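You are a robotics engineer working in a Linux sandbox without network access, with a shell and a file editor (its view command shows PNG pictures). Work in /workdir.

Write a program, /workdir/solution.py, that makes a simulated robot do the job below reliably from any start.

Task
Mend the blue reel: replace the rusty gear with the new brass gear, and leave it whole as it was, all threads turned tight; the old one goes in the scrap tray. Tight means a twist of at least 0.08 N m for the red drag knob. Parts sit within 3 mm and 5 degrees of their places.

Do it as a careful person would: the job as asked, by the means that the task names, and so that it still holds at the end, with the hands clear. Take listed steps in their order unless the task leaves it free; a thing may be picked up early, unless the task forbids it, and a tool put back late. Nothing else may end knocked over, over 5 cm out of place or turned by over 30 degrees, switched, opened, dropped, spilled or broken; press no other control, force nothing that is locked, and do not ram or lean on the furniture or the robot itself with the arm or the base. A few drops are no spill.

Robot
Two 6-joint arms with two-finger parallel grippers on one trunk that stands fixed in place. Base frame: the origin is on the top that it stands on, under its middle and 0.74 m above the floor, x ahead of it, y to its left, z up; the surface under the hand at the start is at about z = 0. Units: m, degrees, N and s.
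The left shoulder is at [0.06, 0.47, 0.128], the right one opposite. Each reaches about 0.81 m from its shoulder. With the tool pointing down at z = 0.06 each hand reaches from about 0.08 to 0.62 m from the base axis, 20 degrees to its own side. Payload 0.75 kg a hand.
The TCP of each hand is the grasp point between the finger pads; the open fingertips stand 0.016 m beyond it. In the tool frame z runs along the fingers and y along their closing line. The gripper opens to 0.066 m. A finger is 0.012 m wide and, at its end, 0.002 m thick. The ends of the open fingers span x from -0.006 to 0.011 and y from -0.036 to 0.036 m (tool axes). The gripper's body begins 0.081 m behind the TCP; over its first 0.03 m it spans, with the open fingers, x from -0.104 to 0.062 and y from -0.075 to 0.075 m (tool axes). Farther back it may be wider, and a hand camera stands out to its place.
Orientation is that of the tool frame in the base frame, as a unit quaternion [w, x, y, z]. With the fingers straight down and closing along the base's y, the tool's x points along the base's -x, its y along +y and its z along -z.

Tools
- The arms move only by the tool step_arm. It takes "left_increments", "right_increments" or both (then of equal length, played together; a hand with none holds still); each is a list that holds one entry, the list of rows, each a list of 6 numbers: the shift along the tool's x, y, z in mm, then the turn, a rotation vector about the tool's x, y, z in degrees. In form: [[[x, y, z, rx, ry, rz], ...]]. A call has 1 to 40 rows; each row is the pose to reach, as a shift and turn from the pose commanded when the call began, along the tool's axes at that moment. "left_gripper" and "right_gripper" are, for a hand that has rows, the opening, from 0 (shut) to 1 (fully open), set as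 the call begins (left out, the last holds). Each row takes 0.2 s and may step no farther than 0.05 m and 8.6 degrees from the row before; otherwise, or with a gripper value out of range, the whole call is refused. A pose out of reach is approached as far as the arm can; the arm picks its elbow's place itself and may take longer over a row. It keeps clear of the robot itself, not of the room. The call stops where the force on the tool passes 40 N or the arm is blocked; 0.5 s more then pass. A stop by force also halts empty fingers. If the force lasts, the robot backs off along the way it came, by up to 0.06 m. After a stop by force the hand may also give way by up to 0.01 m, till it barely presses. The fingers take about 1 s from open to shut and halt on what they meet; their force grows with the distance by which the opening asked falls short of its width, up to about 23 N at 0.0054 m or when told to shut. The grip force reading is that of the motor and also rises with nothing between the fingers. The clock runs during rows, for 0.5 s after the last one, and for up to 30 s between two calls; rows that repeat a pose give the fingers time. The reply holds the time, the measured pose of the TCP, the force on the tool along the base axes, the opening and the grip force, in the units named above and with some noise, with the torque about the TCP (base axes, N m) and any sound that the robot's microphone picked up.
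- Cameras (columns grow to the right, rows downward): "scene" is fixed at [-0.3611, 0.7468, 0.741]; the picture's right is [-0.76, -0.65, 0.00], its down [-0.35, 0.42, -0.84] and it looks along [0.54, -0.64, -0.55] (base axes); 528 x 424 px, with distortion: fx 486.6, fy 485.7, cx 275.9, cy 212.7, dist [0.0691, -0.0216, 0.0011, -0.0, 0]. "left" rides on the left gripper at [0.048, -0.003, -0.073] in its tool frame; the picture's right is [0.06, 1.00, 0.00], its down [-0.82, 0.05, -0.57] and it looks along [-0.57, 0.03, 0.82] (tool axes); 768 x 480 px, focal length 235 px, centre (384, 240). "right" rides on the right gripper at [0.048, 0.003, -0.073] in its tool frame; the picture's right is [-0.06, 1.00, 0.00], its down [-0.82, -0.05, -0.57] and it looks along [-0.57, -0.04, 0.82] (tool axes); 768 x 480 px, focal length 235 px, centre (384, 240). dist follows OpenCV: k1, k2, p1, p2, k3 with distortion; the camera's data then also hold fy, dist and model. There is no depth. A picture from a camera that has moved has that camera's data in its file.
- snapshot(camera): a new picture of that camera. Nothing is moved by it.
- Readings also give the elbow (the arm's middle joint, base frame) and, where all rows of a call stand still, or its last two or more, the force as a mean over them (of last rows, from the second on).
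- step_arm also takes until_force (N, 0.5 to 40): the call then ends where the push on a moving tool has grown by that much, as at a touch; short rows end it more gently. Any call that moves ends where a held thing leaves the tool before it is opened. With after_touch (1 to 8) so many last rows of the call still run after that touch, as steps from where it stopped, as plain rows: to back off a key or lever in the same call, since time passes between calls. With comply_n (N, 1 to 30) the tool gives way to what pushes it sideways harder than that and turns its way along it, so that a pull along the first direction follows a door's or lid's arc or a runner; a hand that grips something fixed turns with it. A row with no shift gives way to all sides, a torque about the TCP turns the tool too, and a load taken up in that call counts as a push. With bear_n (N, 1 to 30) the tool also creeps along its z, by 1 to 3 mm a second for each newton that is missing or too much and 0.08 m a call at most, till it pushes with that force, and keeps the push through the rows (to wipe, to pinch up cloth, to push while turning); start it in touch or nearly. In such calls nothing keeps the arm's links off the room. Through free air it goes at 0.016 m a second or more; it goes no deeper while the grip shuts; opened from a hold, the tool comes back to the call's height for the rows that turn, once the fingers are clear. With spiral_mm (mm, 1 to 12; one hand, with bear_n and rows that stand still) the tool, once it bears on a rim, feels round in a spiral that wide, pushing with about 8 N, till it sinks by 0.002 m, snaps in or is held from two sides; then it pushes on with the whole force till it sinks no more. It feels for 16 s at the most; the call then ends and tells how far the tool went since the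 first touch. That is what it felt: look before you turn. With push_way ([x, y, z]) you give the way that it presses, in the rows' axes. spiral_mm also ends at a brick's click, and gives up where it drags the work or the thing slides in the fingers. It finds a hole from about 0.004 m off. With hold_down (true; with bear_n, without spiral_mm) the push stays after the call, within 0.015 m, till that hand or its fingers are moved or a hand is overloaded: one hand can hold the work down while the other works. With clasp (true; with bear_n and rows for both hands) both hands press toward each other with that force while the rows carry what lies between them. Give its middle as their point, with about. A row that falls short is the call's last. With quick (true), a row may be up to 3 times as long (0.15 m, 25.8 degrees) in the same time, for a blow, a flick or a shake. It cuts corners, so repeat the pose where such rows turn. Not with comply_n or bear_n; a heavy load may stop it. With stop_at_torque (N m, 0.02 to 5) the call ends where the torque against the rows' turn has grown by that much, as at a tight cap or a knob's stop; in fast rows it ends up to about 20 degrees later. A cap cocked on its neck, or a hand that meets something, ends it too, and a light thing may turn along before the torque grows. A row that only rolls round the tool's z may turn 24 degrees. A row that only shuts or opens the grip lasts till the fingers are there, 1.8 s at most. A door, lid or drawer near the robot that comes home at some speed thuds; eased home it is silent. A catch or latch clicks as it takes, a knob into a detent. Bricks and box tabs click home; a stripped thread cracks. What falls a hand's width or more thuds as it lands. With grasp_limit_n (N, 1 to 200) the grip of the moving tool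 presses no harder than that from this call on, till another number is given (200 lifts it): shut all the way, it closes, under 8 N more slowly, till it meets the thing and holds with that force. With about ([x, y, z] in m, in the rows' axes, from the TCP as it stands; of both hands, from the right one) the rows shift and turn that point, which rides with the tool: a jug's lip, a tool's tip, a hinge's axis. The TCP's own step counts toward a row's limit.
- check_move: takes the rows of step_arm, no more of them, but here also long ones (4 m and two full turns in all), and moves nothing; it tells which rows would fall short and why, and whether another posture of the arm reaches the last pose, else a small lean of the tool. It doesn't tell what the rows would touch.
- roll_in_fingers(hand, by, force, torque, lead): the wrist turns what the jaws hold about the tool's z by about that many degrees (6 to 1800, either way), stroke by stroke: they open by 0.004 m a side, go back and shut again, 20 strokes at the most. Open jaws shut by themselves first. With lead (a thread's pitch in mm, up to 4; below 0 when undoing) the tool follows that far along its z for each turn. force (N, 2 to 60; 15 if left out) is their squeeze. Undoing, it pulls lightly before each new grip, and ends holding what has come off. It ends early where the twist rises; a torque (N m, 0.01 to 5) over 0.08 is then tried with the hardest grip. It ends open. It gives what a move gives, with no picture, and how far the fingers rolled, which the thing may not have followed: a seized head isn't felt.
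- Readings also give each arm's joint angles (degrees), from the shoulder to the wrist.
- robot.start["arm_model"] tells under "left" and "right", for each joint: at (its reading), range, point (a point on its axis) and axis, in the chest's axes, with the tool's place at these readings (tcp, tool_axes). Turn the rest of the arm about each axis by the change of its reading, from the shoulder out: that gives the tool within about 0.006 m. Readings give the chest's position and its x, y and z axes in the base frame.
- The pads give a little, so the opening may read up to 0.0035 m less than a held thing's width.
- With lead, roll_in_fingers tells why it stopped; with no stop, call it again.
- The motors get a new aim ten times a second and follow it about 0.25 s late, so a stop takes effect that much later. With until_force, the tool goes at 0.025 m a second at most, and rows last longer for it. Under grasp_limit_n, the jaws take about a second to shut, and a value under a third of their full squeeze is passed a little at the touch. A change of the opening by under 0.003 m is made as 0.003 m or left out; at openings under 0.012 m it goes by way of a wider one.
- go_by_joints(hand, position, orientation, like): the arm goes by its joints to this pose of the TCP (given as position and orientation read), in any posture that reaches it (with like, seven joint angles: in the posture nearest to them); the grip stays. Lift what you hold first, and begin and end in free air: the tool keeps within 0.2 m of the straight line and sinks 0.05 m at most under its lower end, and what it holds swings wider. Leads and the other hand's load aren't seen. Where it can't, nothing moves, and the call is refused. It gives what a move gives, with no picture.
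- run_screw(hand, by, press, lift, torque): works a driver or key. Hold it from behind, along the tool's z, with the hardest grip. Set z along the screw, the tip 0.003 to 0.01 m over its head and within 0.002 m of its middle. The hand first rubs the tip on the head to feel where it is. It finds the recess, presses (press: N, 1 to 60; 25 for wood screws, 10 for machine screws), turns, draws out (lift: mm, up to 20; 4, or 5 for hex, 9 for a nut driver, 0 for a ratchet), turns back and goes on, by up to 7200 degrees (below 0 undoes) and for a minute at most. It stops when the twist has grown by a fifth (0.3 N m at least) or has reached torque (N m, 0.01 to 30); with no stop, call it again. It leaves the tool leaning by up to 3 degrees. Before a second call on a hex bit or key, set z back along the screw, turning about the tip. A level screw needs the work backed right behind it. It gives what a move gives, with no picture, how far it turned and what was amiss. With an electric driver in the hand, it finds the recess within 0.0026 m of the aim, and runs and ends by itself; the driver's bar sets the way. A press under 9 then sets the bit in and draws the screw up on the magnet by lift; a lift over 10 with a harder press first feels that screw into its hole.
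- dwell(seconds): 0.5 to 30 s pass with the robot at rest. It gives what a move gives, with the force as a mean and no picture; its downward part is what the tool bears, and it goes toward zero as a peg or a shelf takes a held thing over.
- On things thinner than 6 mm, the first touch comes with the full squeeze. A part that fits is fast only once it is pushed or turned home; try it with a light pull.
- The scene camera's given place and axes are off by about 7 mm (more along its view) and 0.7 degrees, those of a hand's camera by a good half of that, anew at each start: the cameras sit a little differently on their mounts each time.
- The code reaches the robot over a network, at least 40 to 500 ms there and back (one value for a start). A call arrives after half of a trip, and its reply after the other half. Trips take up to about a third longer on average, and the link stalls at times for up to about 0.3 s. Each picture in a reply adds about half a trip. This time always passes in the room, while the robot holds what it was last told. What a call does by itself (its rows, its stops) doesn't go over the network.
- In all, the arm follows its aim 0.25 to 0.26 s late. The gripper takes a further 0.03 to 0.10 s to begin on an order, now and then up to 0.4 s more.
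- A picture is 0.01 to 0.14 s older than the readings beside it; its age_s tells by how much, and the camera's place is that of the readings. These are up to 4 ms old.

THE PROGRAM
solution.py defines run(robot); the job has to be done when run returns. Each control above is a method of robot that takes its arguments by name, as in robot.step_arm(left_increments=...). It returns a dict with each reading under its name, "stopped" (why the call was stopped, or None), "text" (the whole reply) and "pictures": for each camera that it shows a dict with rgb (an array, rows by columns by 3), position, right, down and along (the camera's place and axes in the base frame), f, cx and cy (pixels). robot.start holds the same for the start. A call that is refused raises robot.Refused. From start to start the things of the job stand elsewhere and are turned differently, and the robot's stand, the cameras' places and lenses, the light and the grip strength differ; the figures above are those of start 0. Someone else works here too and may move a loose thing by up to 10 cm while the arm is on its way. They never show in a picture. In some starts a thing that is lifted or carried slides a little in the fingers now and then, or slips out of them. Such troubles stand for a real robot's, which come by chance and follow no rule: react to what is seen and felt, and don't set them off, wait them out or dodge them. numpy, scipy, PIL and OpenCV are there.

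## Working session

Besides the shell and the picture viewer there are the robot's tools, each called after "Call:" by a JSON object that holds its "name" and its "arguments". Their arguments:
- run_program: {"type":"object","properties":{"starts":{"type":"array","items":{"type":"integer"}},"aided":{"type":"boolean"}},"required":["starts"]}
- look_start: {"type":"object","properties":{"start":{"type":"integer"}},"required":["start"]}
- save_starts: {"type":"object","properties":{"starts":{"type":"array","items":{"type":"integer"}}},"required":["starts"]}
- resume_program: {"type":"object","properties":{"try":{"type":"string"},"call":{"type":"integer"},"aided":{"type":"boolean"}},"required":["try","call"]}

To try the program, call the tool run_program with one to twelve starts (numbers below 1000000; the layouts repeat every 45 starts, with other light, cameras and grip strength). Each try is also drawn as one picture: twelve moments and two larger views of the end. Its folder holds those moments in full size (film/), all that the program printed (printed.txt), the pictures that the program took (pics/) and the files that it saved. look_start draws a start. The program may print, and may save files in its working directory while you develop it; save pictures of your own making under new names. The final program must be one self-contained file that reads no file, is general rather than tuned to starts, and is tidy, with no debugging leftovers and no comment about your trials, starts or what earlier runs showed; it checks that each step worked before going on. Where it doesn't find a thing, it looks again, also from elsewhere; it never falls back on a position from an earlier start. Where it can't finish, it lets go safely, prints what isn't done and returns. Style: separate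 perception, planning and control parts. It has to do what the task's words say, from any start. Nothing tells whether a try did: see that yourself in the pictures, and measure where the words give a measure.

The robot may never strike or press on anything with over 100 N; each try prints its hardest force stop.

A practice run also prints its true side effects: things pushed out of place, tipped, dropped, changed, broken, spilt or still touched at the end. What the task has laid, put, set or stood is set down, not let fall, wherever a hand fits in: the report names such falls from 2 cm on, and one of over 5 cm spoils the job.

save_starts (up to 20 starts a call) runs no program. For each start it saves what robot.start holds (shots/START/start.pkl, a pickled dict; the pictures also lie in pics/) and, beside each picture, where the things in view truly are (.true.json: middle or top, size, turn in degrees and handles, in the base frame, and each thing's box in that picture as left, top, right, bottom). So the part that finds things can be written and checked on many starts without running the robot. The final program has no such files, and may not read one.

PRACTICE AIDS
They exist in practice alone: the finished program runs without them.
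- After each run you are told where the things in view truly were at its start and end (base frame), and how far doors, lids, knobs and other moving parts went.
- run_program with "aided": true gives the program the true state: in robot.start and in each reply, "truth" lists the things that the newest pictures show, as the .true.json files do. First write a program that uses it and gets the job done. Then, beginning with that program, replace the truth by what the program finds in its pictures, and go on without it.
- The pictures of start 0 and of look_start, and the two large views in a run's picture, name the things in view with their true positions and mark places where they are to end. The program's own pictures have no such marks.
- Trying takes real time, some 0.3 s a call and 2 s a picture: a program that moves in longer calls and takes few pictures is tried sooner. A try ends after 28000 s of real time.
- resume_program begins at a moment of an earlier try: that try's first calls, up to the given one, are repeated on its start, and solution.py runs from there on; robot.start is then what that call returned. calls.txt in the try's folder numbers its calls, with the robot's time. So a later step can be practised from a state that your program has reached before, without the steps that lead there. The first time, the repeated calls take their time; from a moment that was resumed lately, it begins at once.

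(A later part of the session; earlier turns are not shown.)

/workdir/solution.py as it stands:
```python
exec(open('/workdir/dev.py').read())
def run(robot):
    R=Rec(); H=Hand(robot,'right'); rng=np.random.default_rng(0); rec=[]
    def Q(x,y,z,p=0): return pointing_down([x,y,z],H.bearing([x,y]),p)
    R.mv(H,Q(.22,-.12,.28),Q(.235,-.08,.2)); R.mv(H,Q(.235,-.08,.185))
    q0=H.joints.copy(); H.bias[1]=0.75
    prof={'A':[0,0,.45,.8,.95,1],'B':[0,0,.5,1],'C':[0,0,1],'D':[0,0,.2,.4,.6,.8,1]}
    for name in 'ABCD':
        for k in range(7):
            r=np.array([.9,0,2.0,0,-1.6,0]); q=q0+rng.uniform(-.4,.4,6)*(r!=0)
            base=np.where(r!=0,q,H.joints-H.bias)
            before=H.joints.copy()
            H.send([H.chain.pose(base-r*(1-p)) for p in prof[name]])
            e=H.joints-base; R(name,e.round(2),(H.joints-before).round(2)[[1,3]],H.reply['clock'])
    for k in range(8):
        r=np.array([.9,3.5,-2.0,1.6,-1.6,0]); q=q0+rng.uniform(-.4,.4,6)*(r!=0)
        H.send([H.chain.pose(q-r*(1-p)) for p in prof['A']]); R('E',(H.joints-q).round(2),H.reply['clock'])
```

```bash
cd /workdir; python3 - <<'E'
import glob,re,numpy as np
np.set_printoptions(precision=2,suppress=True,linewidth=200)
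for d in sorted(glob.glob('runs/012_*')):
    L=open(d+'/log.txt').read().split('\n'); print(d,L[-2][:6],L[-2][-6:])
    for n in 'ABCDE':
        e=np.array([[float(x) for x in re.findall(r'\[([^\]]*)\]',l)[1].split()] for l in L if f'] {n} ' in l])
        print('  ',n,e.mean(0),e.std(0))
E
stat -c '%y %n' runs/012*/solution.py; sed -n 3,9p runs/012_start0/log.txt
```

```text
runs/012_start0 [128]  ] 70.4
   A [-0.    0.73 -0.37 -0.31  0.29  0.27] [0.02 0.02 0.05 0.05 0.07 0.05]
   B [-0.04  0.73 -0.37 -0.24  0.38  0.26] [0.03 0.02 0.07 0.04 0.07 0.04]
   C [-0.07  0.74 -0.51 -0.28  0.45  0.24] [0.03 0.02 0.09 0.05 0.06 0.07]
   D [-0.04  0.72 -0.35 -0.28  0.33  0.22] [0.03 0.02 0.1  0.07 0.07 0.06]
   E [-0.07 -0.52  0.3  -0.5   0.42  0.19] [0.03 0.07 0.11 0.09 0.16 0.09]
runs/012_start12 [128]  ] 75.0
   A [-0.1   0.72 -0.6  -0.28  0.45  0.14] [0.06 0.04 0.16 0.05 0.13 0.07]
   B [-0.14  0.73 -0.43 -0.27  0.23  0.09] [0.08 0.02 0.16 0.06 0.2  0.09]
   C [-0.02  0.73 -0.28 -0.27  0.22  0.11] [0.09 0.03 0.21 0.02 0.16 0.07]
   D [-0.11  0.72 -0.38 -0.28  0.12  0.15] [0.06 0.02 0.22 0.04 0.21 0.08]
   E [-0.01 -0.55  0.54 -0.53  0.24  0.22] [0.05 0.15 0.16 0.11 0.17 0.03]
runs/012_start17 [127]  ] 77.5
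   A [ 0.08  0.72 -0.52 -0.44  0.28  0.27] [0.05 0.02 0.13 0.09 0.15 0.06]
   B [ 0.1   0.74 -0.47 -0.47  0.28  0.25] [0.04 0.02 0.08 0.07 0.09 0.05]
   C [ 0.07  0.74 -0.67 -0.45  0.42  0.19] [0.06 0.03 0.2  0.11 0.15 0.06]
   D [ 0.1   0.74 -0.51 -0.46  0.28  0.3 ] [0.07 0.02 0.09 0.07 0.08 0.05]
   E [ 0.17 -0.4   0.45 -0.73  0.33  0.28] [0.06 0.07 0.12 0.1  0.12 0.04]
runs/012_start23 [112]  ] 64.4
   A [-0.12  0.73 -0.46 -0.17  0.31  0.16] [0.06 0.01 0.08 0.07 0.12 0.06]
   B [-0.09  0.74 -0.53 -0.17  0.3   0.18] [0.05 0.03 0.15 0.06 0.14 0.07]
   C [-0.14  0.73 -0.35 -0.2   0.17  0.08] [0.04 0.03 0.28 0.06 0.22 0.05]
   D [-0.1   0.73 -0.66 -0.17  0.46  0.18] [0.1  0.03 0.2  0.08 0.21 0.05]
   E [-0.05 -0.34  0.39 -0.42  0.34  0.25] [0.08 0.08 0.11 0.14 0.13 0.07]
runs/012_start30 [8] mo ne 5.8
   A nan nan
   B nan nan
   C nan nan
   D nan nan
   E nan nan
runs/012_start6 [84] D ] 51.0
   A [-0.02  0.72 -0.41 -0.44  0.25  0.29] [0.07 0.04 0.13 0.07 0.16 0.11]
   B [-0.06  0.74 -0.35 -0.48  0.17  0.3 ] [0.05 0.01 0.07 0.05 0.08 0.07]
   C [-0.03  0.74 -0.3  -0.53  0.18  0.3 ] [0.07 0.03 0.07 0.05 0.09 0.13]
   D [-0.06  0.73 -0.39 -0.47  0.21  0.28] [0.08 0.03 0.2  0.06 0.19 0.06]
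   E nan nan
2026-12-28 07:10:17.909164270 +0000 runs/012_start0/solution.py
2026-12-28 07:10:37.660888628 +0000 runs/012_start12/solution.py
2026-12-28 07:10:17.357963556 +0000 runs/012_start17/solution.py
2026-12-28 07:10:35.925545827 +0000 runs/012_start23/solution.py
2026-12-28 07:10:17.776305065 +0000 runs/012_start30/solution.py
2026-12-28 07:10:17.543192599 +0000 runs/012_start6/solution.py
[13] A [ 0.01  0.74 -0.43 -0.28  0.36  0.32] [-0.01 -0.11] 7.4
[16] A [ 0.    0.75 -0.36 -0.29  0.35  0.33] [-0.   -0.11] 9.4
[20] A [-0.01  0.69 -0.38 -0.39  0.22  0.25] [-0.06 -0.22] 11.3
[24] A [ 0.01  0.75 -0.4  -0.29  0.38  0.33] [ 0.   -0.12] 13.3
[27] A [-0.03  0.71 -0.28 -0.25  0.2   0.25] [-0.04 -0.08] 15.3
[31] A [ 0.02  0.73 -0.31 -0.36  0.29  0.22] [-0.02 -0.18] 17.2
[36] A [-0.02  0.74 -0.42 -0.31  0.24  0.21] [-0.01 -0.14] 19.2<stdin>:7: RuntimeWarning: Mean of empty slice.
numpy/_core/_methods.py:144: RuntimeWarning: invalid value encountered in scalar divide
  ret = ret.dtype.type(ret / rcount)
numpy/_core/_methods.py:222: RuntimeWarning: Degrees of freedom <= 0 for slice
  ret = _var(a, axis=axis, dtype=dtype, out=out, ddof=ddof,
numpy/_core/_methods.py:180: RuntimeWarning: invalid value encountered in divide
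  arrmean = um.true_divide(arrmean, div, out=arrmean,
numpy/_core/_methods.py:214: RuntimeWarning: invalid value encountered in scalar divide
  ret = ret.dtype.type(ret / rcount)
```

```bash
cd /workdir && ls -la . src tmp runs | head -100 && cat src/a_geometry.py
```

```text
.:
total 60
drwxr-xr-x  9 agent agent 4096 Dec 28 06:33 .
drwxr-xr-x 22 root  root  4096 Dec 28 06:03 ..
drwxr-xr-x  2 agent agent 4096 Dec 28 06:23 __pycache__
-rw-r--r--  1 agent agent 5824 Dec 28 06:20 ba0.py
-rw-r--r--  1 agent agent 2683 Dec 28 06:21 ba1.py
-rw-r--r--  1 agent agent 2988 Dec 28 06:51 dev.py
-rw-r--r--  1 agent agent 2075 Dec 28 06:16 lib0.py
drwxr-xr-x  2 agent agent 4096 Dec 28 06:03 pics
drwxr-xr-x 17 agent agent 4096 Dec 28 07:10 runs
drwxr-xr-x 47 agent agent 4096 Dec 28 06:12 shots
-rw-r--r--  1 agent agent  986 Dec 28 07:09 solution.py
drwxr-xr-x  2 agent agent 4096 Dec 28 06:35 src
drwxr-xr-x  3 agent agent 4096 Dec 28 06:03 start0
drwxr-xr-x  2 agent agent 4096 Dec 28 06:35 tmp

runs:
total 68
drwxr-xr-x 17 agent agent 4096 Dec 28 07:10 .
drwxr-xr-x  9 agent agent 4096 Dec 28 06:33 ..
drwxr-xr-x  3 agent agent 4096 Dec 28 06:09 002_start1
drwxr-xr-x  4 agent agent 4096 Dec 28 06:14 005_start0
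drwxr-xr-x  4 agent agent 4096 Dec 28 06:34 006_start0
drwxr-xr-x  4 agent agent 4096 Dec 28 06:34 006_start6
drwxr-xr-x  4 agent agent 4096 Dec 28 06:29 007_start0
drwxr-xr-x  4 agent agent 4096 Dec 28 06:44 008_start0
drwxr-xr-x  4 agent agent 4096 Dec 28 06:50 009_start0
drwxr-xr-x  4 agent agent 4096 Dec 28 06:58 010_start0
drwxr-xr-x  4 agent agent 4096 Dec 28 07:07 011_start0
drwxr-xr-x  4 agent agent 4096 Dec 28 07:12 012_start0
drwxr-xr-x  4 agent agent 4096 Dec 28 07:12 012_start12
drwxr-xr-x  4 agent agent 4096 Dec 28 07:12 012_start17
drwxr-xr-x  4 agent agent 4096 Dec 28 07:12 012_start23
drwxr-xr-x  4 agent agent 4096 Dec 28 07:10 012_start30
drwxr-xr-x  4 agent agent 4096 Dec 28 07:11 012_start6

src:
total 36
drwxr-xr-x 2 agent agent  4096 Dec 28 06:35 .
drwxr-xr-x 9 agent agent  4096 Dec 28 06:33 ..
-rw-r--r-- 1 agent agent  5167 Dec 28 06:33 a_geometry.py
-rw-r--r-- 1 agent agent 10854 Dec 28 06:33 b_views.py
-rw-r--r-- 1 agent agent  5126 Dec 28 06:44 e_hand.py

tmp:
total 18708
drwxr-xr-x 2 agent agent    4096 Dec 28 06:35 .
drwxr-xr-x 9 agent agent    4096 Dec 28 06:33 ..
-rw-r--r-- 1 agent agent 3971511 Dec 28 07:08 a.png
-rw-r--r-- 1 agent agent    1477 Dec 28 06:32 fr2.py
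-rw-r--r-- 1 agent agent     702 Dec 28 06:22 fric.py
-rw-r--r-- 1 agent agent     509 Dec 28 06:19 mount.py
-rw-r--r-- 1 agent agent 5332594 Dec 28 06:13 sc0.png
-rw-r--r-- 1 agent agent 5372758 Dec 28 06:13 sc1.png
-rw-r--r-- 1 agent agent 4443012 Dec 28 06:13 sc2.png
-rw-r--r-- 1 agent agent     655 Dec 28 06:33 t1.py
-rw-r--r-- 1 agent agent    1795 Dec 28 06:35 t2.py
-rw-r--r-- 1 agent agent     746 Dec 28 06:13 tab.py
"""Replace the rusty gear of the fishing reel with the brass one.

Lengths are in metres and angles in degrees unless a name says otherwise.
Poses are 4 x 4 matrices in the base frame.
"""
from dataclasses import dataclass

import cv2
import numpy as np
import scipy.sparse as sparse
from scipy.ndimage import map_coordinates
from scipy.optimize import least_squares
from scipy.spatial.transform import Rotation

# =============================================================================
# Geometry
# =============================================================================

MM = 0.001
UP = np.array([0.0, 0.0, 1.0])
inv = np.linalg.inv


class Trouble(Exception):
    """A step could not be done."""


def unit(v):
    return v / np.linalg.norm(v, axis=-1, keepdims=True)


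def turn(axis, angle):
    return Rotation.from_euler(axis, angle, degrees=True).as_matrix()


def nearest_rotation(matrix):
    u, _, v = np.linalg.svd(matrix)
    return u @ v


def make_pose(rotation, position):
    pose = np.eye(4)
    pose[:3, :3], pose[:3, 3] = rotation, position
    return pose


def pose_of(step):
    """The pose for a shift in mm and a rotation vector in degrees."""
    return make_pose(Rotation.from_rotvec(step[3:], degrees=True).as_matrix(), np.asarray(step[:3]) * MM)


def step_of(pose):
    """The shift in mm and the rotation vector in degrees of a pose."""
    return np.r_[pose[:3, 3] / MM, Rotation.from_matrix(pose[:3, :3]).as_rotvec(degrees=True)]


def difference(to, start):
    """Shift (mm) and turn (degrees) from one pose to another, along the base axes."""
    return step_of(make_pose(to[:3, :3] @ start[:3, :3].T, to[:3, 3] - start[:3, 3]))


def displaced(pose, step):
    """The pose moved by a shift (mm) and a turn (degrees) along the base axes."""
    change = pose_of(step)
    return make_pose(change[:3, :3] @ pose[:3, :3], pose[:3, 3] + change[:3, 3])


def raised(pose, height):
    return make_pose(pose[:3, :3], pose[:3, 3] + height * UP)


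def apply(pose, points):
    return np.asarray(points) @ pose[:3, :3].T + pose[:3, 3]


def pointing_down(position, heading, pitch=0.0, roll=0.0):
    """A tool pose with the fingers down and the hand's camera facing the heading."""
    rotation = turn('z', heading) @ turn('y', pitch) @ turn('x', roll) @ np.diag([-1.0, 1.0, -1.0])
    return make_pose(rotation, position)


def heading_of(pose):
    return np.degrees(np.arctan2(-pose[1, 0], -pose[0, 0]))


def cross_matrices(v):
    zero = np.zeros(len(v))
    return np.stack([zero, -v[:, 2], v[:, 1], v[:, 2], zero, -v[:, 0], -v[:, 1], v[:, 0], zero], 1).reshape(-1, 3, 3)


class Chain:
    """The kinematics of one arm's six moving joints."""

    def __init__(self, start, side):
        model = start['arm_model'][side]
        chest = make_pose(nearest_rotation(np.array(start['chest axes']).T), start['chest position'])
        self.moving = [j for j, (low, high) in enumerate(model['range']) if high > low]
        self.home = np.array(model['at'])[self.moving]
        self.limits = np.array(model['range'])[self.moving]
        self.points = apply(chest, np.array(model['point'])[self.moving])
        self.axes = unit(np.array(model['axis'])[self.moving]) @ chest[:3, :3].T
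        self.tool = chest @ make_pose(nearest_rotation(np.array(model['tool_axes']).T), model['tcp'])
        self.shoulder = self.points[1]

    def pose_and_jacobian(self, joints):
        """The tool's pose, and its shift (mm) and turn (degrees) per degree of each joint."""
        frame, points, axes = np.eye(4), [], []
        for point, axis, angle in zip(self.points, self.axes, np.radians(joints - self.home)):
            points.append(apply(frame, point))
            axes.append(frame[:3, :3] @ axis)
            rotation = cv2.Rodrigues(axis * angle)[0]
            frame = frame @ make_pose(rotation, point - rotation @ point)
        pose = frame @ self.tool
        shifts = np.radians(np.cross(axes, pose[:3, 3] - np.array(points))) / MM
        return pose, np.r_[shifts.T, np.array(axes).T]

    def pose(self, joints):
        return self.pose_and_jacobian(joints)[0]

    def solve(self, pose, guess):
        """The joint angles near the guess that reach the pose, or None."""
        joints = np.array(guess, float)
        for _ in range(40):
            now, jacobian = self.pose_and_jacobian(joints)
            miss = difference(pose, now)
            if np.abs(miss).max() < 0.002:
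                inside = (joints > self.limits[:, 0]) & (joints < self.limits[:, 1])
                return joints if inside.all() else None
            change = np.linalg.lstsq(jacobian, miss, rcond=1e-6)[0]
            joints += change * min(1.0, 15 / np.abs(change).max())
        return None

    def refine(self, joints, pose):
        """Joint angles that agree best with the rounded angles and the pose of one reading."""
        now, jacobian = self.pose_and_jacobian(joints)
        weights = 1 / np.array([0.12] * 3 + [0.06] * 3)
        matrix = np.r_[jacobian * weights[:, None], np.eye(6) / 0.04]
        return joints + np.linalg.lstsq(matrix, np.r_[difference(pose, now) * weights, np.zeros(6)], rcond=None)[0]
```

```bash
cd /workdir && cat src/b_views.py
```

```text
# =============================================================================
# Perception: cameras and the calibration of an arm from its own pictures
# =============================================================================

class ArmModel:
    """How an arm and its camera truly stand, given what the motors read."""

    OFFSET_SPREAD = np.array([0.01, 1.5, 1.5, 1.5, 1.5, 0.01])
    MOUNT_SPREAD = np.array([5.0, 5.0, 5.0, 2.0, 2.0, 2.0])

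    def __init__(self, chain):
        self.chain = chain
        self.errors = np.zeros(12)      # six joint offsets, then the camera's slip on its mount

    def tool(self, joints):
        return self.chain.pose(joints + self.errors[:6])

    def joints_for(self, pose, guess):
        joints = self.chain.solve(pose, guess + self.errors[:6])
        return None if joints is None else joints - self.errors[:6]

    def camera(self, joints, read_camera, errors=None):
        errors = self.errors if errors is None else errors
        correction = self.chain.pose(joints + errors[:6]) @ inv(self.chain.pose(joints))
        return correction @ read_camera @ pose_of(errors[6:])


class View:
    """One picture with the pose of its camera."""

    def __init__(self, picture, joints=None, gap=None):
        self.rgb = picture['rgb']
        axes = np.stack([picture['right'], picture['down'], picture['along']], 1)
        self.read_pose = make_pose(nearest_rotation(axes), picture['position'])
        self.pose = self.read_pose
        self.joints, self.gap = joints, gap
        self.tool = None
        self.focal = np.array([picture['f'], picture.get('fy', picture['f'])])
        self.centre = np.array([picture['cx'], picture['cy']]) - 0.5
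        self.distortion = np.array(picture.get('dist', np.zeros(5)), float)

    def correct(self, model):
        self.pose = model.camera(self.joints, self.read_pose)
        self.tool = model.tool(self.joints)
        return self

    @property
    def position(self):
        return self.pose[:3, 3]

    def project(self, points):
        local = (np.asarray(points) - self.position) @ self.pose[:3, :3]
        flat = local[..., :2] / np.maximum(local[..., 2:], 1e-4)
        if self.distortion.any():
            square = np.minimum((flat ** 2).sum(-1, keepdims=True), 1.5)
            flat = flat * (1 + self.distortion[0] * square + self.distortion[1] * square ** 2)
        return flat * self.focal + self.centre

    def rays(self, pixels):
        bent = (np.asarray(pixels, float) - self.centre) / self.focal
        flat = bent
        for _ in range(4 if self.distortion.any() else 0):
            square = (flat ** 2).sum(-1, keepdims=True)
            flat = bent / (1 + self.distortion[0] * square + self.distortion[1] * square ** 2)
        return unit(np.concatenate([flat, np.ones(flat.shape[:-1] + (1,))], -1) @ self.pose[:3, :3].T)

    def on_level(self, pixels, height):
        """Where the rays through the pixels meet the level plane at this height."""
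        rays = self.rays(pixels)
        return self.position + rays * (height - self.position[2]) / np.minimum(rays[..., 2:], -1e-3)

    def contains(self, pixels, margin=2):
        rows, columns = self.rgb.shape[:2]
        return ((pixels >= margin) & (pixels <= np.array([columns, rows]) - 1 - margin)).all(-1)


def meeting_point(origins, rays):
    """The point nearest to all rays, and the angle in degrees by which the rays spread."""
    across = np.eye(3) - rays[:, :, None] * rays[:, None, :]
    spread = np.degrees(np.sqrt(max(np.linalg.eigvalsh(across.mean(0))[0], 0)))
    return np.linalg.solve(across.sum(0) + 1e-9 * np.eye(3), np.einsum('nij,nj->i', across, origins)), spread


def finger_shadow(views):
    """The pixels that stay dark in all views: the hand's own open fingers."""
    greys = np.stack([cv2.GaussianBlur(cv2.cvtColor(v.rgb, cv2.COLOR_RGB2GRAY), (0, 0), 1) for v in views])
    brightest = np.percentile(greys, 90, axis=0)
    return brightest < 0.45 * np.median(brightest[:len(brightest) // 3])


def find_features(view, hidden):
    grey = cv2.cvtColor(view.rgb, cv2.COLOR_RGB2GRAY)
    grey = cv2.convertScaleAbs(grey, alpha=float(np.clip(235 / np.percentile(grey, 98), 1, 3)))
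    sift = cv2.SIFT_create(nfeatures=1500, contrastThreshold=0.012, enable_precise_upscale=True)
    keys, marks = sift.detectAndCompute(grey, (~hidden).astype(np.uint8))
    if marks is None:
        return np.zeros((0, 2)), np.zeros(0), np.zeros((0, 128), np.float32)
    marks = np.sqrt(marks / (marks.sum(1, keepdims=True) + 1e-9))
    return np.array([k.pt for k in keys]), np.array([k.size for k in keys]), marks


def match_features(first, second, features_1, features_2, slack):
    """Pairs of like features whose rays meet within the slack (pixels)."""
    if min(len(features_1[0]), len(features_2[0])) < 2:
        return []
    rays_1, rays_2 = first.rays(features_1[0]), second.rays(features_2[0])
    baseline = unit(second.position - first.position + 1e-9)
    off_plane = np.abs(unit(np.cross(baseline, rays_1)) @ rays_2.T) * first.focal[0]
    diverging = (rays_2 @ baseline)[None] > (rays_1 @ baseline)[:, None] + slack / first.focal[0]
    likeness = np.where((off_plane < slack) & ~diverging, features_1[2] @ features_2[2].T, 0)
    best = likeness.argmax(1)
    runner_up, winner = np.sqrt(np.maximum(2 - 2 * np.partition(likeness, -2, axis=1)[:, -2:], 0)).T
    good = (winner < 0.75 * runner_up) & (winner < 0.45) & (likeness.argmax(0)[best] == np.arange(len(best)))
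    return list(zip(np.nonzero(good)[0], best[good]))


def link_features(views, features, slack):
    """Points seen in three or more views, and the sightings (view, point, column, row, size)."""
    first = np.cumsum([0] + [len(f[0]) for f in features])
    links = [(first[i] + a, first[j] + b) for i in range(len(views)) for j in range(i)
             for a, b in match_features(views[i], views[j], features[i], features[j], slack)]
    links = np.array(links, int).reshape(-1, 2)
    graph = sparse.coo_matrix((np.ones(len(links)), links.T), shape=(first[-1], first[-1]))
    labels = sparse.csgraph.connected_components(graph, directed=False)[1]
    seen_in = np.repeat(np.arange(len(views)), np.diff(first))
    pixels, sizes = (np.concatenate([f[k] for f in features]) for k in (0, 1))
    rays = np.concatenate([v.rays(f[0]) for v, f in zip(views, features)])
    origins = np.array([v.position for v in views])[seen_in]
    points, sightings = [], []
    for label in np.nonzero(np.bincount(labels) >= 3)[0]:
        track = np.nonzero(labels == label)[0]
        track = track[np.bincount(seen_in[track])[seen_in[track]] == 1]
        if len(track) < 3:
            continue
        point, spread = meeting_point(origins[track], rays[track])
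        if spread > 1.5 and (((point - origins[track]) * rays[track]).sum(1) > 0.04).all():
            sightings += [(seen_in[k], len(points), *pixels[k], sizes[k]) for k in track]
            points.append(point)
    return np.array(points).reshape(-1, 3), np.array(sightings).reshape(-1, 5)


def block_matrix(blocks, columns, count):
    """A sparse matrix with one block in each block row."""
    return sparse.bsr_matrix((blocks, columns, np.arange(len(blocks) + 1)),
                             shape=(len(blocks) * blocks.shape[1], count * blocks.shape[2])).tocsr()


def adjust_bundle(model, views, points, sightings, tolerance):
    """Fit the arm's errors and the points to the sightings; returns the points and the errors' spread."""
    view_of, point_of = sightings[:, 0].astype(int), sightings[:, 1].astype(int)
    sharpness = 1 / (0.3 * np.maximum(sightings[:, 4] / 3, 1))
    focal, centre = views[0].focal, views[0].centre
    spread = np.r_[model.OFFSET_SPREAD, model.MOUNT_SPREAD, np.tile([0.15] * 3 + [0.02] * 3, len(views))]
    unknowns = np.r_[model.errors, np.zeros(6 * len(views))]
    slopes = np.array([[difference(model.camera(v.joints, v.read_pose, model.errors + nudge),
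                                   model.camera(v.joints, v.read_pose)) * 100 for nudge in np.eye(12) / 100]
                       for v in views]).transpose(0, 2, 1).reshape(-1, 12)
    to_poses = sparse.hstack([sparse.csr_matrix(slopes), sparse.identity(6 * len(views))]).tocsr()
    for round_ in range(16):
        poses = np.array([displaced(model.camera(v.joints, v.read_pose, unknowns[:12]), jitter)
                          for v, jitter in zip(views, unknowns[12:].reshape(-1, 6))])[view_of]
        arm = points[point_of] - poses[:, :3, 3]
        local = np.einsum('nji,nj->ni', poses[:, :3, :3], arm)
        depth = np.maximum(local[:, 2:], 0.01)
        miss = local[:, :2] / depth * focal + centre - sightings[:, 2:4]
        scale = max(0.5, tolerance * 0.65 ** round_)
        weight = sharpness / np.sqrt(1 + (miss ** 2).sum(1) / scale ** 2)
        slope = np.concatenate([np.broadcast_to(np.eye(2), (len(arm), 2, 2)), (-local[:, :2] / depth)[..., None]], 2)
        by_point = (slope * (focal * weight[:, None] / depth)[..., None]) @ poses[:, :3, :3].transpose(0, 2, 1)
        by_pose = np.concatenate([-by_point * MM, np.radians(by_point @ cross_matrices(arm))], 2)
        a = block_matrix(by_pose, view_of, len(views)) @ to_poses
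        b = block_matrix(by_point, point_of, len(points))
        residual = (miss * weight[:, None]).ravel()
        firmness = np.zeros((len(points), 3, 3))
        np.add.at(firmness, point_of, by_point.transpose(0, 2, 1) @ by_point)
        firmness += np.eye(3) * (100 + 1e-6 * np.trace(firmness, axis1=1, axis2=2))[:, None, None]
        looseness = block_matrix(inv(firmness), np.arange(len(points)), len(points))
        coupling, pull = a.T @ b, b.T @ residual
        normal = (a.T @ a - coupling @ looseness @ coupling.T).toarray() + np.diag(spread ** -2)
        change = -np.linalg.solve(normal, a.T @ residual - coupling @ (looseness @ pull) + unknowns / spread ** 2)
        unknowns += change
        points = points - (looseness @ (pull + coupling.T @ change)).reshape(-1, 3)
    model.errors = unknowns[:12]
    sure = np.bincount(point_of, np.linalg.norm(miss, axis=1) < 0.8, len(points)) >= 3
    return points[sure], np.sqrt(np.diag(inv(normal)))[:12]


def calibrate(model, views):
    """Learn the arm's errors from overlapping views; returns the points seen and the errors' spread."""
    hidden = cv2.dilate(finger_shadow(views).astype(np.uint8), np.ones((9, 9), np.uint8)) > 0
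    features = [find_features(view, hidden) for view in views]
    for slack in (20, 2):
        points, sightings = link_features([v.correct(model) for v in views], features, slack)
        if len(points) < 20:
            return points, np.r_[model.OFFSET_SPREAD, model.MOUNT_SPREAD]
        points, spread = adjust_bundle(model, views, points, sightings, slack)
    for view in views:
        view.correct(model)
    return points, spread
```

```bash
cd /workdir && cat src/e_hand.py && cat dev.py && cat solution.py
```

```text
# =============================================================================
# Control: one arm with its gripper and camera
# =============================================================================

class Hand:
    """Moves an arm to true poses, making up for the friction of its joints."""

    DRAG = np.array([0.1, 0.9, 0.35, 0.15, 0.2, 0.15])      # how far a moving joint trails its aim
    FULL_GAP = 0.066

    def __init__(self, robot, side):
        self.robot, self.side = robot, side
        self.chain = Chain(robot.start, side)
        self.model = ArmModel(self.chain)
        self.note(robot.start)
        self.aim = self.chain.pose(self.joints)     # the pose last commanded, in the motors' terms
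        self.bias = np.zeros(6)                     # where each joint rests from its aim, friction aside

    def note(self, reply):
        w, x, y, z = reply[self.side + '_orientation']
        read = make_pose(Rotation.from_quat([x, y, z, w]).as_matrix(), reply[self.side + '_position'])
        self.joints = self.chain.refine(np.array(reply[self.side + '_joint angles'])[self.chain.moving], read)
        self.gap = reply[self.side + '_finger_gap']
        self.force = np.array(reply[self.side + '_force'])
        self.reply = reply

    @property
    def pose(self):
        return self.model.tool(self.joints)

    @property
    def position(self):
        return self.pose[:3, 3]

    def bearing(self, point):
        """The heading at which the wrist stands straight over this point."""
        offset = np.asarray(point)[:2] - self.chain.shoulder[:2]
        return np.degrees(np.arctan2(offset[1], offset[0]))

    def look(self):
        picture = self.robot.snapshot(camera=self.side)['pictures'][self.side]
        return View(picture, self.joints, self.gap).correct(self.model)

    def send(self, aims, gap=None, **options):
        """Play the aims as the rows of one call; returns why it stopped, or None."""
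        arguments = {self.side + '_increments': [[step_of(inv(self.aim) @ aim).tolist() for aim in aims]]}
        if gap is not None:
            arguments[self.side + '_gripper'] = float(np.clip(gap / self.FULL_GAP, 0, 1))
        reply = self.robot.step_arm(**arguments, **options)
        self.note(reply)
        self.aim = self.chain.pose(self.joints) if reply['stopped'] else aims[-1]
        return reply['stopped']

    def joints_for(self, pose, guess=None):
        joints = self.model.joints_for(pose, self.joints if guess is None else guess)
        if joints is None:
            raise Trouble(f'the {self.side} arm cannot reach {pose[:3, 3].round(3)}')
        return joints

    def line(self, start, end, pace, guess):
        """Joint angles along a straight line that starts and ends gently; pace is the mean way a row."""
        step = difference(end, start)
        count = int(np.ceil(max(np.linalg.norm(step[:3]) * MM / pace, np.linalg.norm(step[3:]) / 4.5, 1)))
        path = []
        for part in np.arange(1, count + 1) / count:
            eased = part - 0.5 * np.sin(2 * np.pi * part) / (2 * np.pi)
            path.append(self.joints_for(displaced(start, step * eased), path[-1] if path else guess))
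        return path

    def play(self, path, **options):
        """Follow joint angles, leading each moving joint by its drag, and learn from where it ends."""
        path = np.array(path)
        steps = np.diff(np.r_[[self.joints], path], axis=0)
        way = np.clip(steps / 0.1, -1, 1)
        for row in range(1, len(way)):
            going_on = (steps[row] * way[row - 1] >= 0) & (np.abs(way[row - 1]) > np.abs(way[row]))
            way[row] = np.where(going_on, way[row - 1], way[row])
        targets = path - self.bias + way * self.DRAG
        for first in range(0, len(path), 30):
            stopped = self.send([self.chain.pose(t) for t in targets[first:first + 30]], **options)
            if stopped:
                return stopped
        return None

    def move(self, *poses, pace=0.025, **options):
        """Go through the poses in straight lines; returns why it stopped, or None."""
        path, start = [], self.pose
        for pose in poses:
            path += self.line(start, pose, pace, path[-1] if path else self.joints)
            start = pose
        stopped = self.play(path, **options)
        if not stopped:
            self.bias += np.clip(self.joints - path[-1], -1, 1) * 0.7
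        return stopped

    def resting_aim(self):
        """The aim at which no joint is pulled either way."""
        return self.chain.pose(self.joints - self.bias)

    def set_gap(self, gap, **options):
        rows = 1 + int(abs(gap - self.gap) / 0.02) if gap else 4
        self.send([self.resting_aim()] * rows, gap=gap, **options)

    def roll(self, angle, wait=0, step=23.5, **options):
        """Turn the wrist alone, clockwise as seen from above, after so many rows of waiting."""
        count = int(np.ceil(abs(angle) / step))
        angles = np.r_[np.zeros(wait), np.linspace(0, angle, count + 1)[1:]]
        return self.send([self.aim @ pose_of([0, 0, 0, 0, 0, a]) for a in angles], **options)


import pickle,sys,glob,time
for f in sorted(glob.glob('/workdir/src/[a-y]_*.py')): exec(compile(open(f).read(),f,'exec'))
np.set_printoptions(precision=4,suppress=True,linewidth=200)
def oldviews(run):
    d=pickle.load(open(run+'/log.pkl','rb')); ch=Chain(d['start'],'right'); M=ArmModel(ch)
    return M,[View(l['pic'],np.array(l['read']['right_joint angles'])[ch.moving]) for l in d['log']]
class Rec:
    """development recorder"""
    def __init__(s): s.f=open('log.txt','w'); s.views=[]; s.t0=time.time()
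    def __call__(s,*a): print(f'[{time.time()-s.t0:.0f}]',*a,file=s.f,flush=True)
    def mv(s,H,*poses,**kw):
        st=H.move(*poses,**kw); s('move',poses[-1][:3,3],'err',difference(H.pose,poses[-1]).round(2),'bias',H.bias.round(2),'F',H.force,'gap',H.gap,st,H.reply['clock']); return st
    def look(s,H,tag=''):
        v=H.look(); s.views.append((tag,{k:x for k,x in v.__dict__.items()})); return v
    def truth(s,H,names=('gear','spool','knob','bearing','cradle')):
        for t in H.reply.get('truth') or []:
            if any(n in t['name'] for n in names): s('   ',t)
    def save(s,**kw): pickle.dump(dict(views=s.views,**kw),open('views.pkl','wb'))
def loadviews(run):
    d=pickle.load(open(run+'/views.pkl','rb')); out=[]
    for tag,x in d['views']:
        v=View.__new__(View); v.__dict__.update(x); v.tag=tag; out.append(v)
    return out
def circ(c,r,z,n=90):
    a=np.linspace(0,2*np.pi,n+1); return np.c_[c[0]+r*np.cos(a),c[1]+r*np.sin(a),z+0*a]
def crop(v,centre,half,size=600,curves=(),rot=True,gain=1.0):
    c=v.project(centre) if len(centre)==3 else np.array(centre); s=size/(2*half); sg=-1 if rot else 1
    A=np.array([[sg*s,0,size/2-sg*s*c[0]],[0,sg*s,size/2-sg*s*c[1]]]); im=cv2.warpAffine(cv2.convertScaleAbs(v.rgb,alpha=gain),A,(size,size),flags=cv2.INTER_CUBIC)
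    for k,P in enumerate(curves):
        p=(v.project(P) if P.shape[1]==3 else P)@A[:,:2].T+A[:,2]
        for q in p: cv2.circle(im,tuple(int(x) for x in (q*16).round()),14,[(0,255,255),(255,0,255),(0,255,0),(255,255,255),(0,100,255)][k%5],-1,cv2.LINE_AA,4)
    return im
def sheet(ims,cols,name='tmp/a.png'):
    ims=list(ims)
    while len(ims)%cols: ims.append(ims[0]*0)
    cv2.imwrite('/workdir/'+name,np.vstack([np.hstack(ims[i:i+cols]) for i in range(0,len(ims),cols)])[...,::-1])
def devhand(robot,n,side='right',err=None,bias=None):
    st=pickle.load(open(f'/workdir/shots/{n}/start.pkl','rb')); now=robot.start
    class Fake: start=st
    H=Hand(Fake,side); H.robot=robot
    if err: H.model.errors=pickle.load(open(f'/workdir/runs/{err}/err.pkl','rb'))
    if side+'_position' in now: H.note(now)
    else: H.note(robot.dwell(seconds=0.5))
    if bias is not None: H.bias=np.array(bias,float)
    H.aim=H.resting_aim()
    return H
def tr(robot,cam='right',names=('gear','spool','knob','bearing')):
    return [(t['name'],t['centre'],t['size'],t['yaw'],t['tilt'],t['foot_top_z']) for t in robot.snapshot(camera=cam)['truth'] if any(n in t['name'] for n in names)]
exec(open('/workdir/dev.py').read())
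def run(robot):
    R=Rec(); H=Hand(robot,'right'); rng=np.random.default_rng(0); rec=[]
    def Q(x,y,z,p=0): return pointing_down([x,y,z],H.bearing([x,y]),p)
    R.mv(H,Q(.22,-.12,.28),Q(.235,-.08,.2)); R.mv(H,Q(.235,-.08,.185))
    q0=H.joints.copy(); H.bias[1]=0.75
    prof={'A':[0,0,.45,.8,.95,1],'B':[0,0,.5,1],'C':[0,0,1],'D':[0,0,.2,.4,.6,.8,1]}
    for name in 'ABCD':
        for k in range(7):
            r=np.array([.9,0,2.0,0,-1.6,0]); q=q0+rng.uniform(-.4,.4,6)*(r!=0)
            base=np.where(r!=0,q,H.joints-H.bias)
            before=H.joints.copy()
            H.send([H.chain.pose(base-r*(1-p)) for p in prof[name]])
            e=H.joints-base; R(name,e.round(2),(H.joints-before).round(2)[[1,3]],H.reply['clock'])
    for k in range(8):
        r=np.array([.9,3.5,-2.0,1.6,-1.6,0]); q=q0+rng.uniform(-.4,.4,6)*(r!=0)
        H.send([H.chain.pose(q-r*(1-p)) for p in prof['A']]); R('E',(H.joints-q).round(2),H.reply['clock'])
```

```bash
cd /workdir && ls runs/011_start0 runs/011_start0/pics && tail -5 runs/011_start0/calls.txt && cat runs/011_start0/log.txt | cut -c1-260 | tail -50 && cat shots/0/pics/*right.true.json | head -c 3000
```

```text
runs/011_start0:
calls.txt
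film
film.png
log.txt
pics
printed.txt
solution.py
views.pkl

runs/011_start0/pics:
090_right.json
090_right.png
094_right.json
094_right.png
095_right.json
095_right.png
101_right.json
101_right.png
104_right.json
104_right.png
108_right.json
108_right.png
110_right.json
110_right.png
112_right.json
112_right.png
113_right.json
113_right.png
119_right.json
119_right.png
123_right.json
123_right.png
125_right.json
125_right.png
126_right.json
126_right.png
129_right.json
129_right.png
131_right.json
131_right.png
134_right.json
134_right.png
102 202.8 s step_arm
103 203.0 s snapshot
104 205.9 s step_arm
105 206.2 s snapshot
106 209.3 s step_arm
[11] move [ 0.1553 -0.0495  0.2   ] err [ 0.32  0.21 -4.23 -0.39  0.18  1.04] bias [ 0.08  1.12  0.08 -0.2   0.08 -0.62] F [ 1.3  1.1 -6.5] gap 0.0478 None 152.5
[14] move [ 0.1553 -0.0495  0.1842] err [ 0.22  0.12 -0.34 -0.2   0.12  0.26] bias [ 0.04  1.26 -0.07 -0.15  0.25 -0.84] F [ 5.4 18.5  4.1] gap 0.0478 None 153.6
[23] 0.0365 [ 0.1556 -0.0492  0.1834]
[31] move [ 0.1553 -0.0495  0.21  ] err [-0.24  0.27 -3.17 -0.22 -0.09 -0.16] bias [ 0.11  1.38  0.17 -0.25  0.01 -0.66] F [ 1.6  2.1 -7.3] gap 0.0365 None 157.3
[35] [('brass gear', [0.072, 0.263, 0.01], [0.024, 0.024, 0.011], 79.0, 0, [0.004, 0.015]), ('gold spool', [0.155, -0.05, 0.133], [0.057, 0.057, 0.052], 90.0, 0, [0.107, 0.159]), ('red drag knob', [0.155, -0.05, 0.2], [0.038, 0.038, 0.019], 60.0, 0, [0.19, 0.2
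[47] move [ 0.25 -0.21  0.04] err [ 2.38  3.7   5.65  0.68 -0.3   0.29] bias [ 0.07  1.12 -0.41 -0.11  0.35 -0.98] F [-0.6  1.9  8. ] gap 0.0365 None 161.9
[51] move [ 0.25   -0.21    0.0178] err [ 0.84  1.17  1.23  0.39 -0.11  0.03] bias [ 0.01  1.01 -0.48  0.02  0.25 -1.15] F [-0.4  2.2  5.9] gap 0.0365 None 163.6
[56] move [ 0.25 -0.21  0.06] err [ 0.04 -0.14 -1.77  0.09  0.16 -0.03] bias [-0.08  1.15 -0.37  0.18  0.03 -1.31] F [  0.9   0.9 -10.8] gap 0.0505 None 165.8
[66] move [ 0.1553 -0.0495  0.22  ] err [ 0.66 -3.1  -0.04 -0.06 -0.29 -0.83] bias [-0.11  0.72  0.25 -0.03 -0.17 -0.77] F [ -3.4 -15.7  -8.1] gap 0.066 None 169.9
[68] move [ 0.1553 -0.0495  0.19  ] err [-0.82 -0.46  0.71 -0.31 -0.06  0.21] bias [-0.    0.76  0.09 -0.12  0.15 -0.8 ] F [-0.1  0.6  5.4] gap 0.066 None 171.1
[73] move [ 0.1553 -0.0495  0.155 ] err [-0.96  0.67 -0.7   0.06 -0.11  0.22] bias [ 0.13  0.8   0.13 -0.19  0.01 -0.81] F [0.5 0.6 6. ] gap 0.066 None 173.2
[80] 0.0553 [ 0.1549 -0.0489  0.1534]
[90] move [ 0.1553 -0.0495  0.19  ] err [ 0.09  0.86 -5.28 -0.54  0.01 -0.07] bias [ 0.18  1.22  0.23 -0.26 -0.14 -0.71] F [ 0.8  3.6 -8.3] gap 0.0553 None 177.4
[99] move [ 0.1553 -0.0495  0.235 ] err [-0.37  0.42 -3.89 -0.22  0.13 -0.13] bias [ 0.19  1.34  0.58 -0.21 -0.44 -0.6 ] F [-1.6 -5.8 -8.8] gap 0.0553 None 180.0
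[103] [('brass gear', [0.072, 0.263, 0.01], [0.024, 0.024, 0.011], 79.0, 0, [0.004, 0.015]), ('gold spool', [0.155, -0.05, 0.211], [0.057, 0.057, 0.052], 90.0, 0, [0.185, 0.237]), ('red drag knob', [0.25, -0.211, 0.01], [0.038, 0.038, 0.019], 37.0, 0, [0.0, 0.
[116] move [ 0.23 -0.32  0.07] err [ 4.04  2.59  5.94  0.53 -0.3  -0.05] bias [-0.06  1.2  -0.12 -0.04  0.11 -0.9 ] F [-1.8  1.4  6.8] gap 0.0553 None 185.4
[120] move [ 0.23  -0.32   0.048] err [ 3.34  1.62  1.53  0.63 -0.49 -0.08] bias [-0.33  1.16 -0.34  0.1  -0.18 -1.2 ] F [0.3 0.  7.3] gap 0.0553 None 187.1
[124] move [ 0.23 -0.32  0.1 ] err [ 1.46  0.31 -0.37  0.47 -0.25 -0.01] bias [-0.57  1.12 -0.25  0.25 -0.58 -1.51] F [ 3.7  1.7 -9.2] gap 0.066 None 189.4
[133] move [ 0.1553 -0.0495  0.22  ] err [-3.49 -4.46  0.07 -0.46 -0.3  -0.18] bias [-0.22  0.56  0.45 -0.02 -0.54 -1.04] F [ -3.1 -16.8  -7.3] gap 0.066 None 194.0
[135] move [ 0.1553 -0.0495  0.19  ] err [-2.5  -0.1   0.11 -0.63 -0.09 -0.09] bias [ 0.08  0.77  0.14 -0.18 -0.02 -0.67] F [-0.5  0.6  5.6] gap 0.066 None 195.1
[139] move [ 0.1553 -0.0495  0.15  ] err [-1.04 -0.39  0.3  -0.32 -0.13  0.37] bias [ 0.23  0.81  0.04 -0.32  0.24 -0.75] F [-0.9  1.1  5.4] gap 0.066 None 196.7
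[143] [('brass gear', [0.072, 0.263, 0.01], [0.024, 0.024, 0.011], 79.0, 0, [0.004, 0.015]), ('spool bearing', [0.155, -0.05, 0.125], [0.017, 0.017, 0.008], -89.0, 0, [0.121, 0.129]), ('gold spool', [0.232, -0.319, 0.026], [0.057, 0.057, 0.052], 53.0, 0, [0.0,
[146] move [ 0.1553 -0.0495  0.19  ] err [ 0.11  1.14 -6.07 -0.31  0.26  0.03] bias [ 0.18  1.2   0.29 -0.19 -0.15 -0.83] F [ 0.5  2.6 -7.2] gap 0.066 None 198.7
[148] move [ 0.1523 -0.0645  0.185 ] err [ 0.18 -0.84  2.31  0.02  0.42 -0.02] bias [-0.01  1.07  0.11  0.2   0.2  -1.1 ] F [ 3.1 16.   3.6] gap 0.066 None 200.4
[155] move [ 0.1473 -0.0895  0.16  ] err [-0.13 -0.4   2.67  0.41  0.27  0.05] bias [-0.17  0.78  0.11  0.9   0.26 -1.8 ] F [ 1.5 13.4 -0.2] gap 0.066 None 202.8
[160] move [ 0.1753 -0.0845  0.16  ] err [ 0.99 -0.14 -1.33 -0.76 -0.15 -0.36] bias [-0.06  0.99 -0.13  0.29  0.44 -1.1 ] F [ -7.1 -10.6  -3.2] gap 0.066 None 205.9
[168] move [ 0.1553 -0.0495  0.21  ] err [ 1.55 -0.04 -0.15  0.59 -0.54 -0.17] bias [-0.08  0.68  0.34  0.02 -0.21 -0.99] F [ -2.8 -16.9  -6.7] gap 0.066 None 209.3
{"time_s": 0.0, "things": [{"name": "brass gear", "centre": [0.072, 0.263, 0.01], "size": [0.024, 0.024, 0.011], "yaw": 79.0, "tilt": 0, "foot_top_z": [0.004, 0.015]}, {"name": "gold spool", "centre": [0.155, -0.05, 0.133], "size": [0.057, 0.057, 0.052], "yaw": -90.0, "tilt": 0, "foot_top_z": [0.107, 0.159]}, {"name": "red drag knob", "centre": [0.155, -0.05, 0.169], "size": [0.038, 0.038, 0.019], "yaw": -90.0, "tilt": 0, "foot_top_z": [0.159, 0.178]}, {"name": "surf scrap", "top": [0.137, -0.219, 0.004], "size": [0.114, 0.094], "yaw": -108.0}, {"name": "leaflet", "centre": [0.417, -0.247, 0.133], "size": [0.42, 0.193, 0.265], "yaw": -88.0, "tilt": 0, "foot_top_z": [0.0, 0.265], "box": [140, 126, 541, 380]}, {"name":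 "blue reel", "centre": [0.169, -0.029, 0.091], "size": [0.133, 0.151, 0.158], "yaw": -90.0, "tilt": 0, "foot_top_z": [0.012, 0.17], "box": [510, 0, 560, 67]}, {"name": "scrap tray", "centre": [0.137, -0.219, 0.011], "size": [0.12, 0.1, 0.022], "yaw": -108.0, "tilt": 0, "foot_top_z": [0.0, 0.022], "box": [321, 0, 412, 29]}, {"name": "reel cradle", "centre": [0.155, -0.05, 0.02], "size": [0.15, 0.13, 0.04], "yaw": -90.0, "tilt": 0, "foot_top_z": [0.0, 0.04], "box": [446, 0, 586, 47]}]}
```

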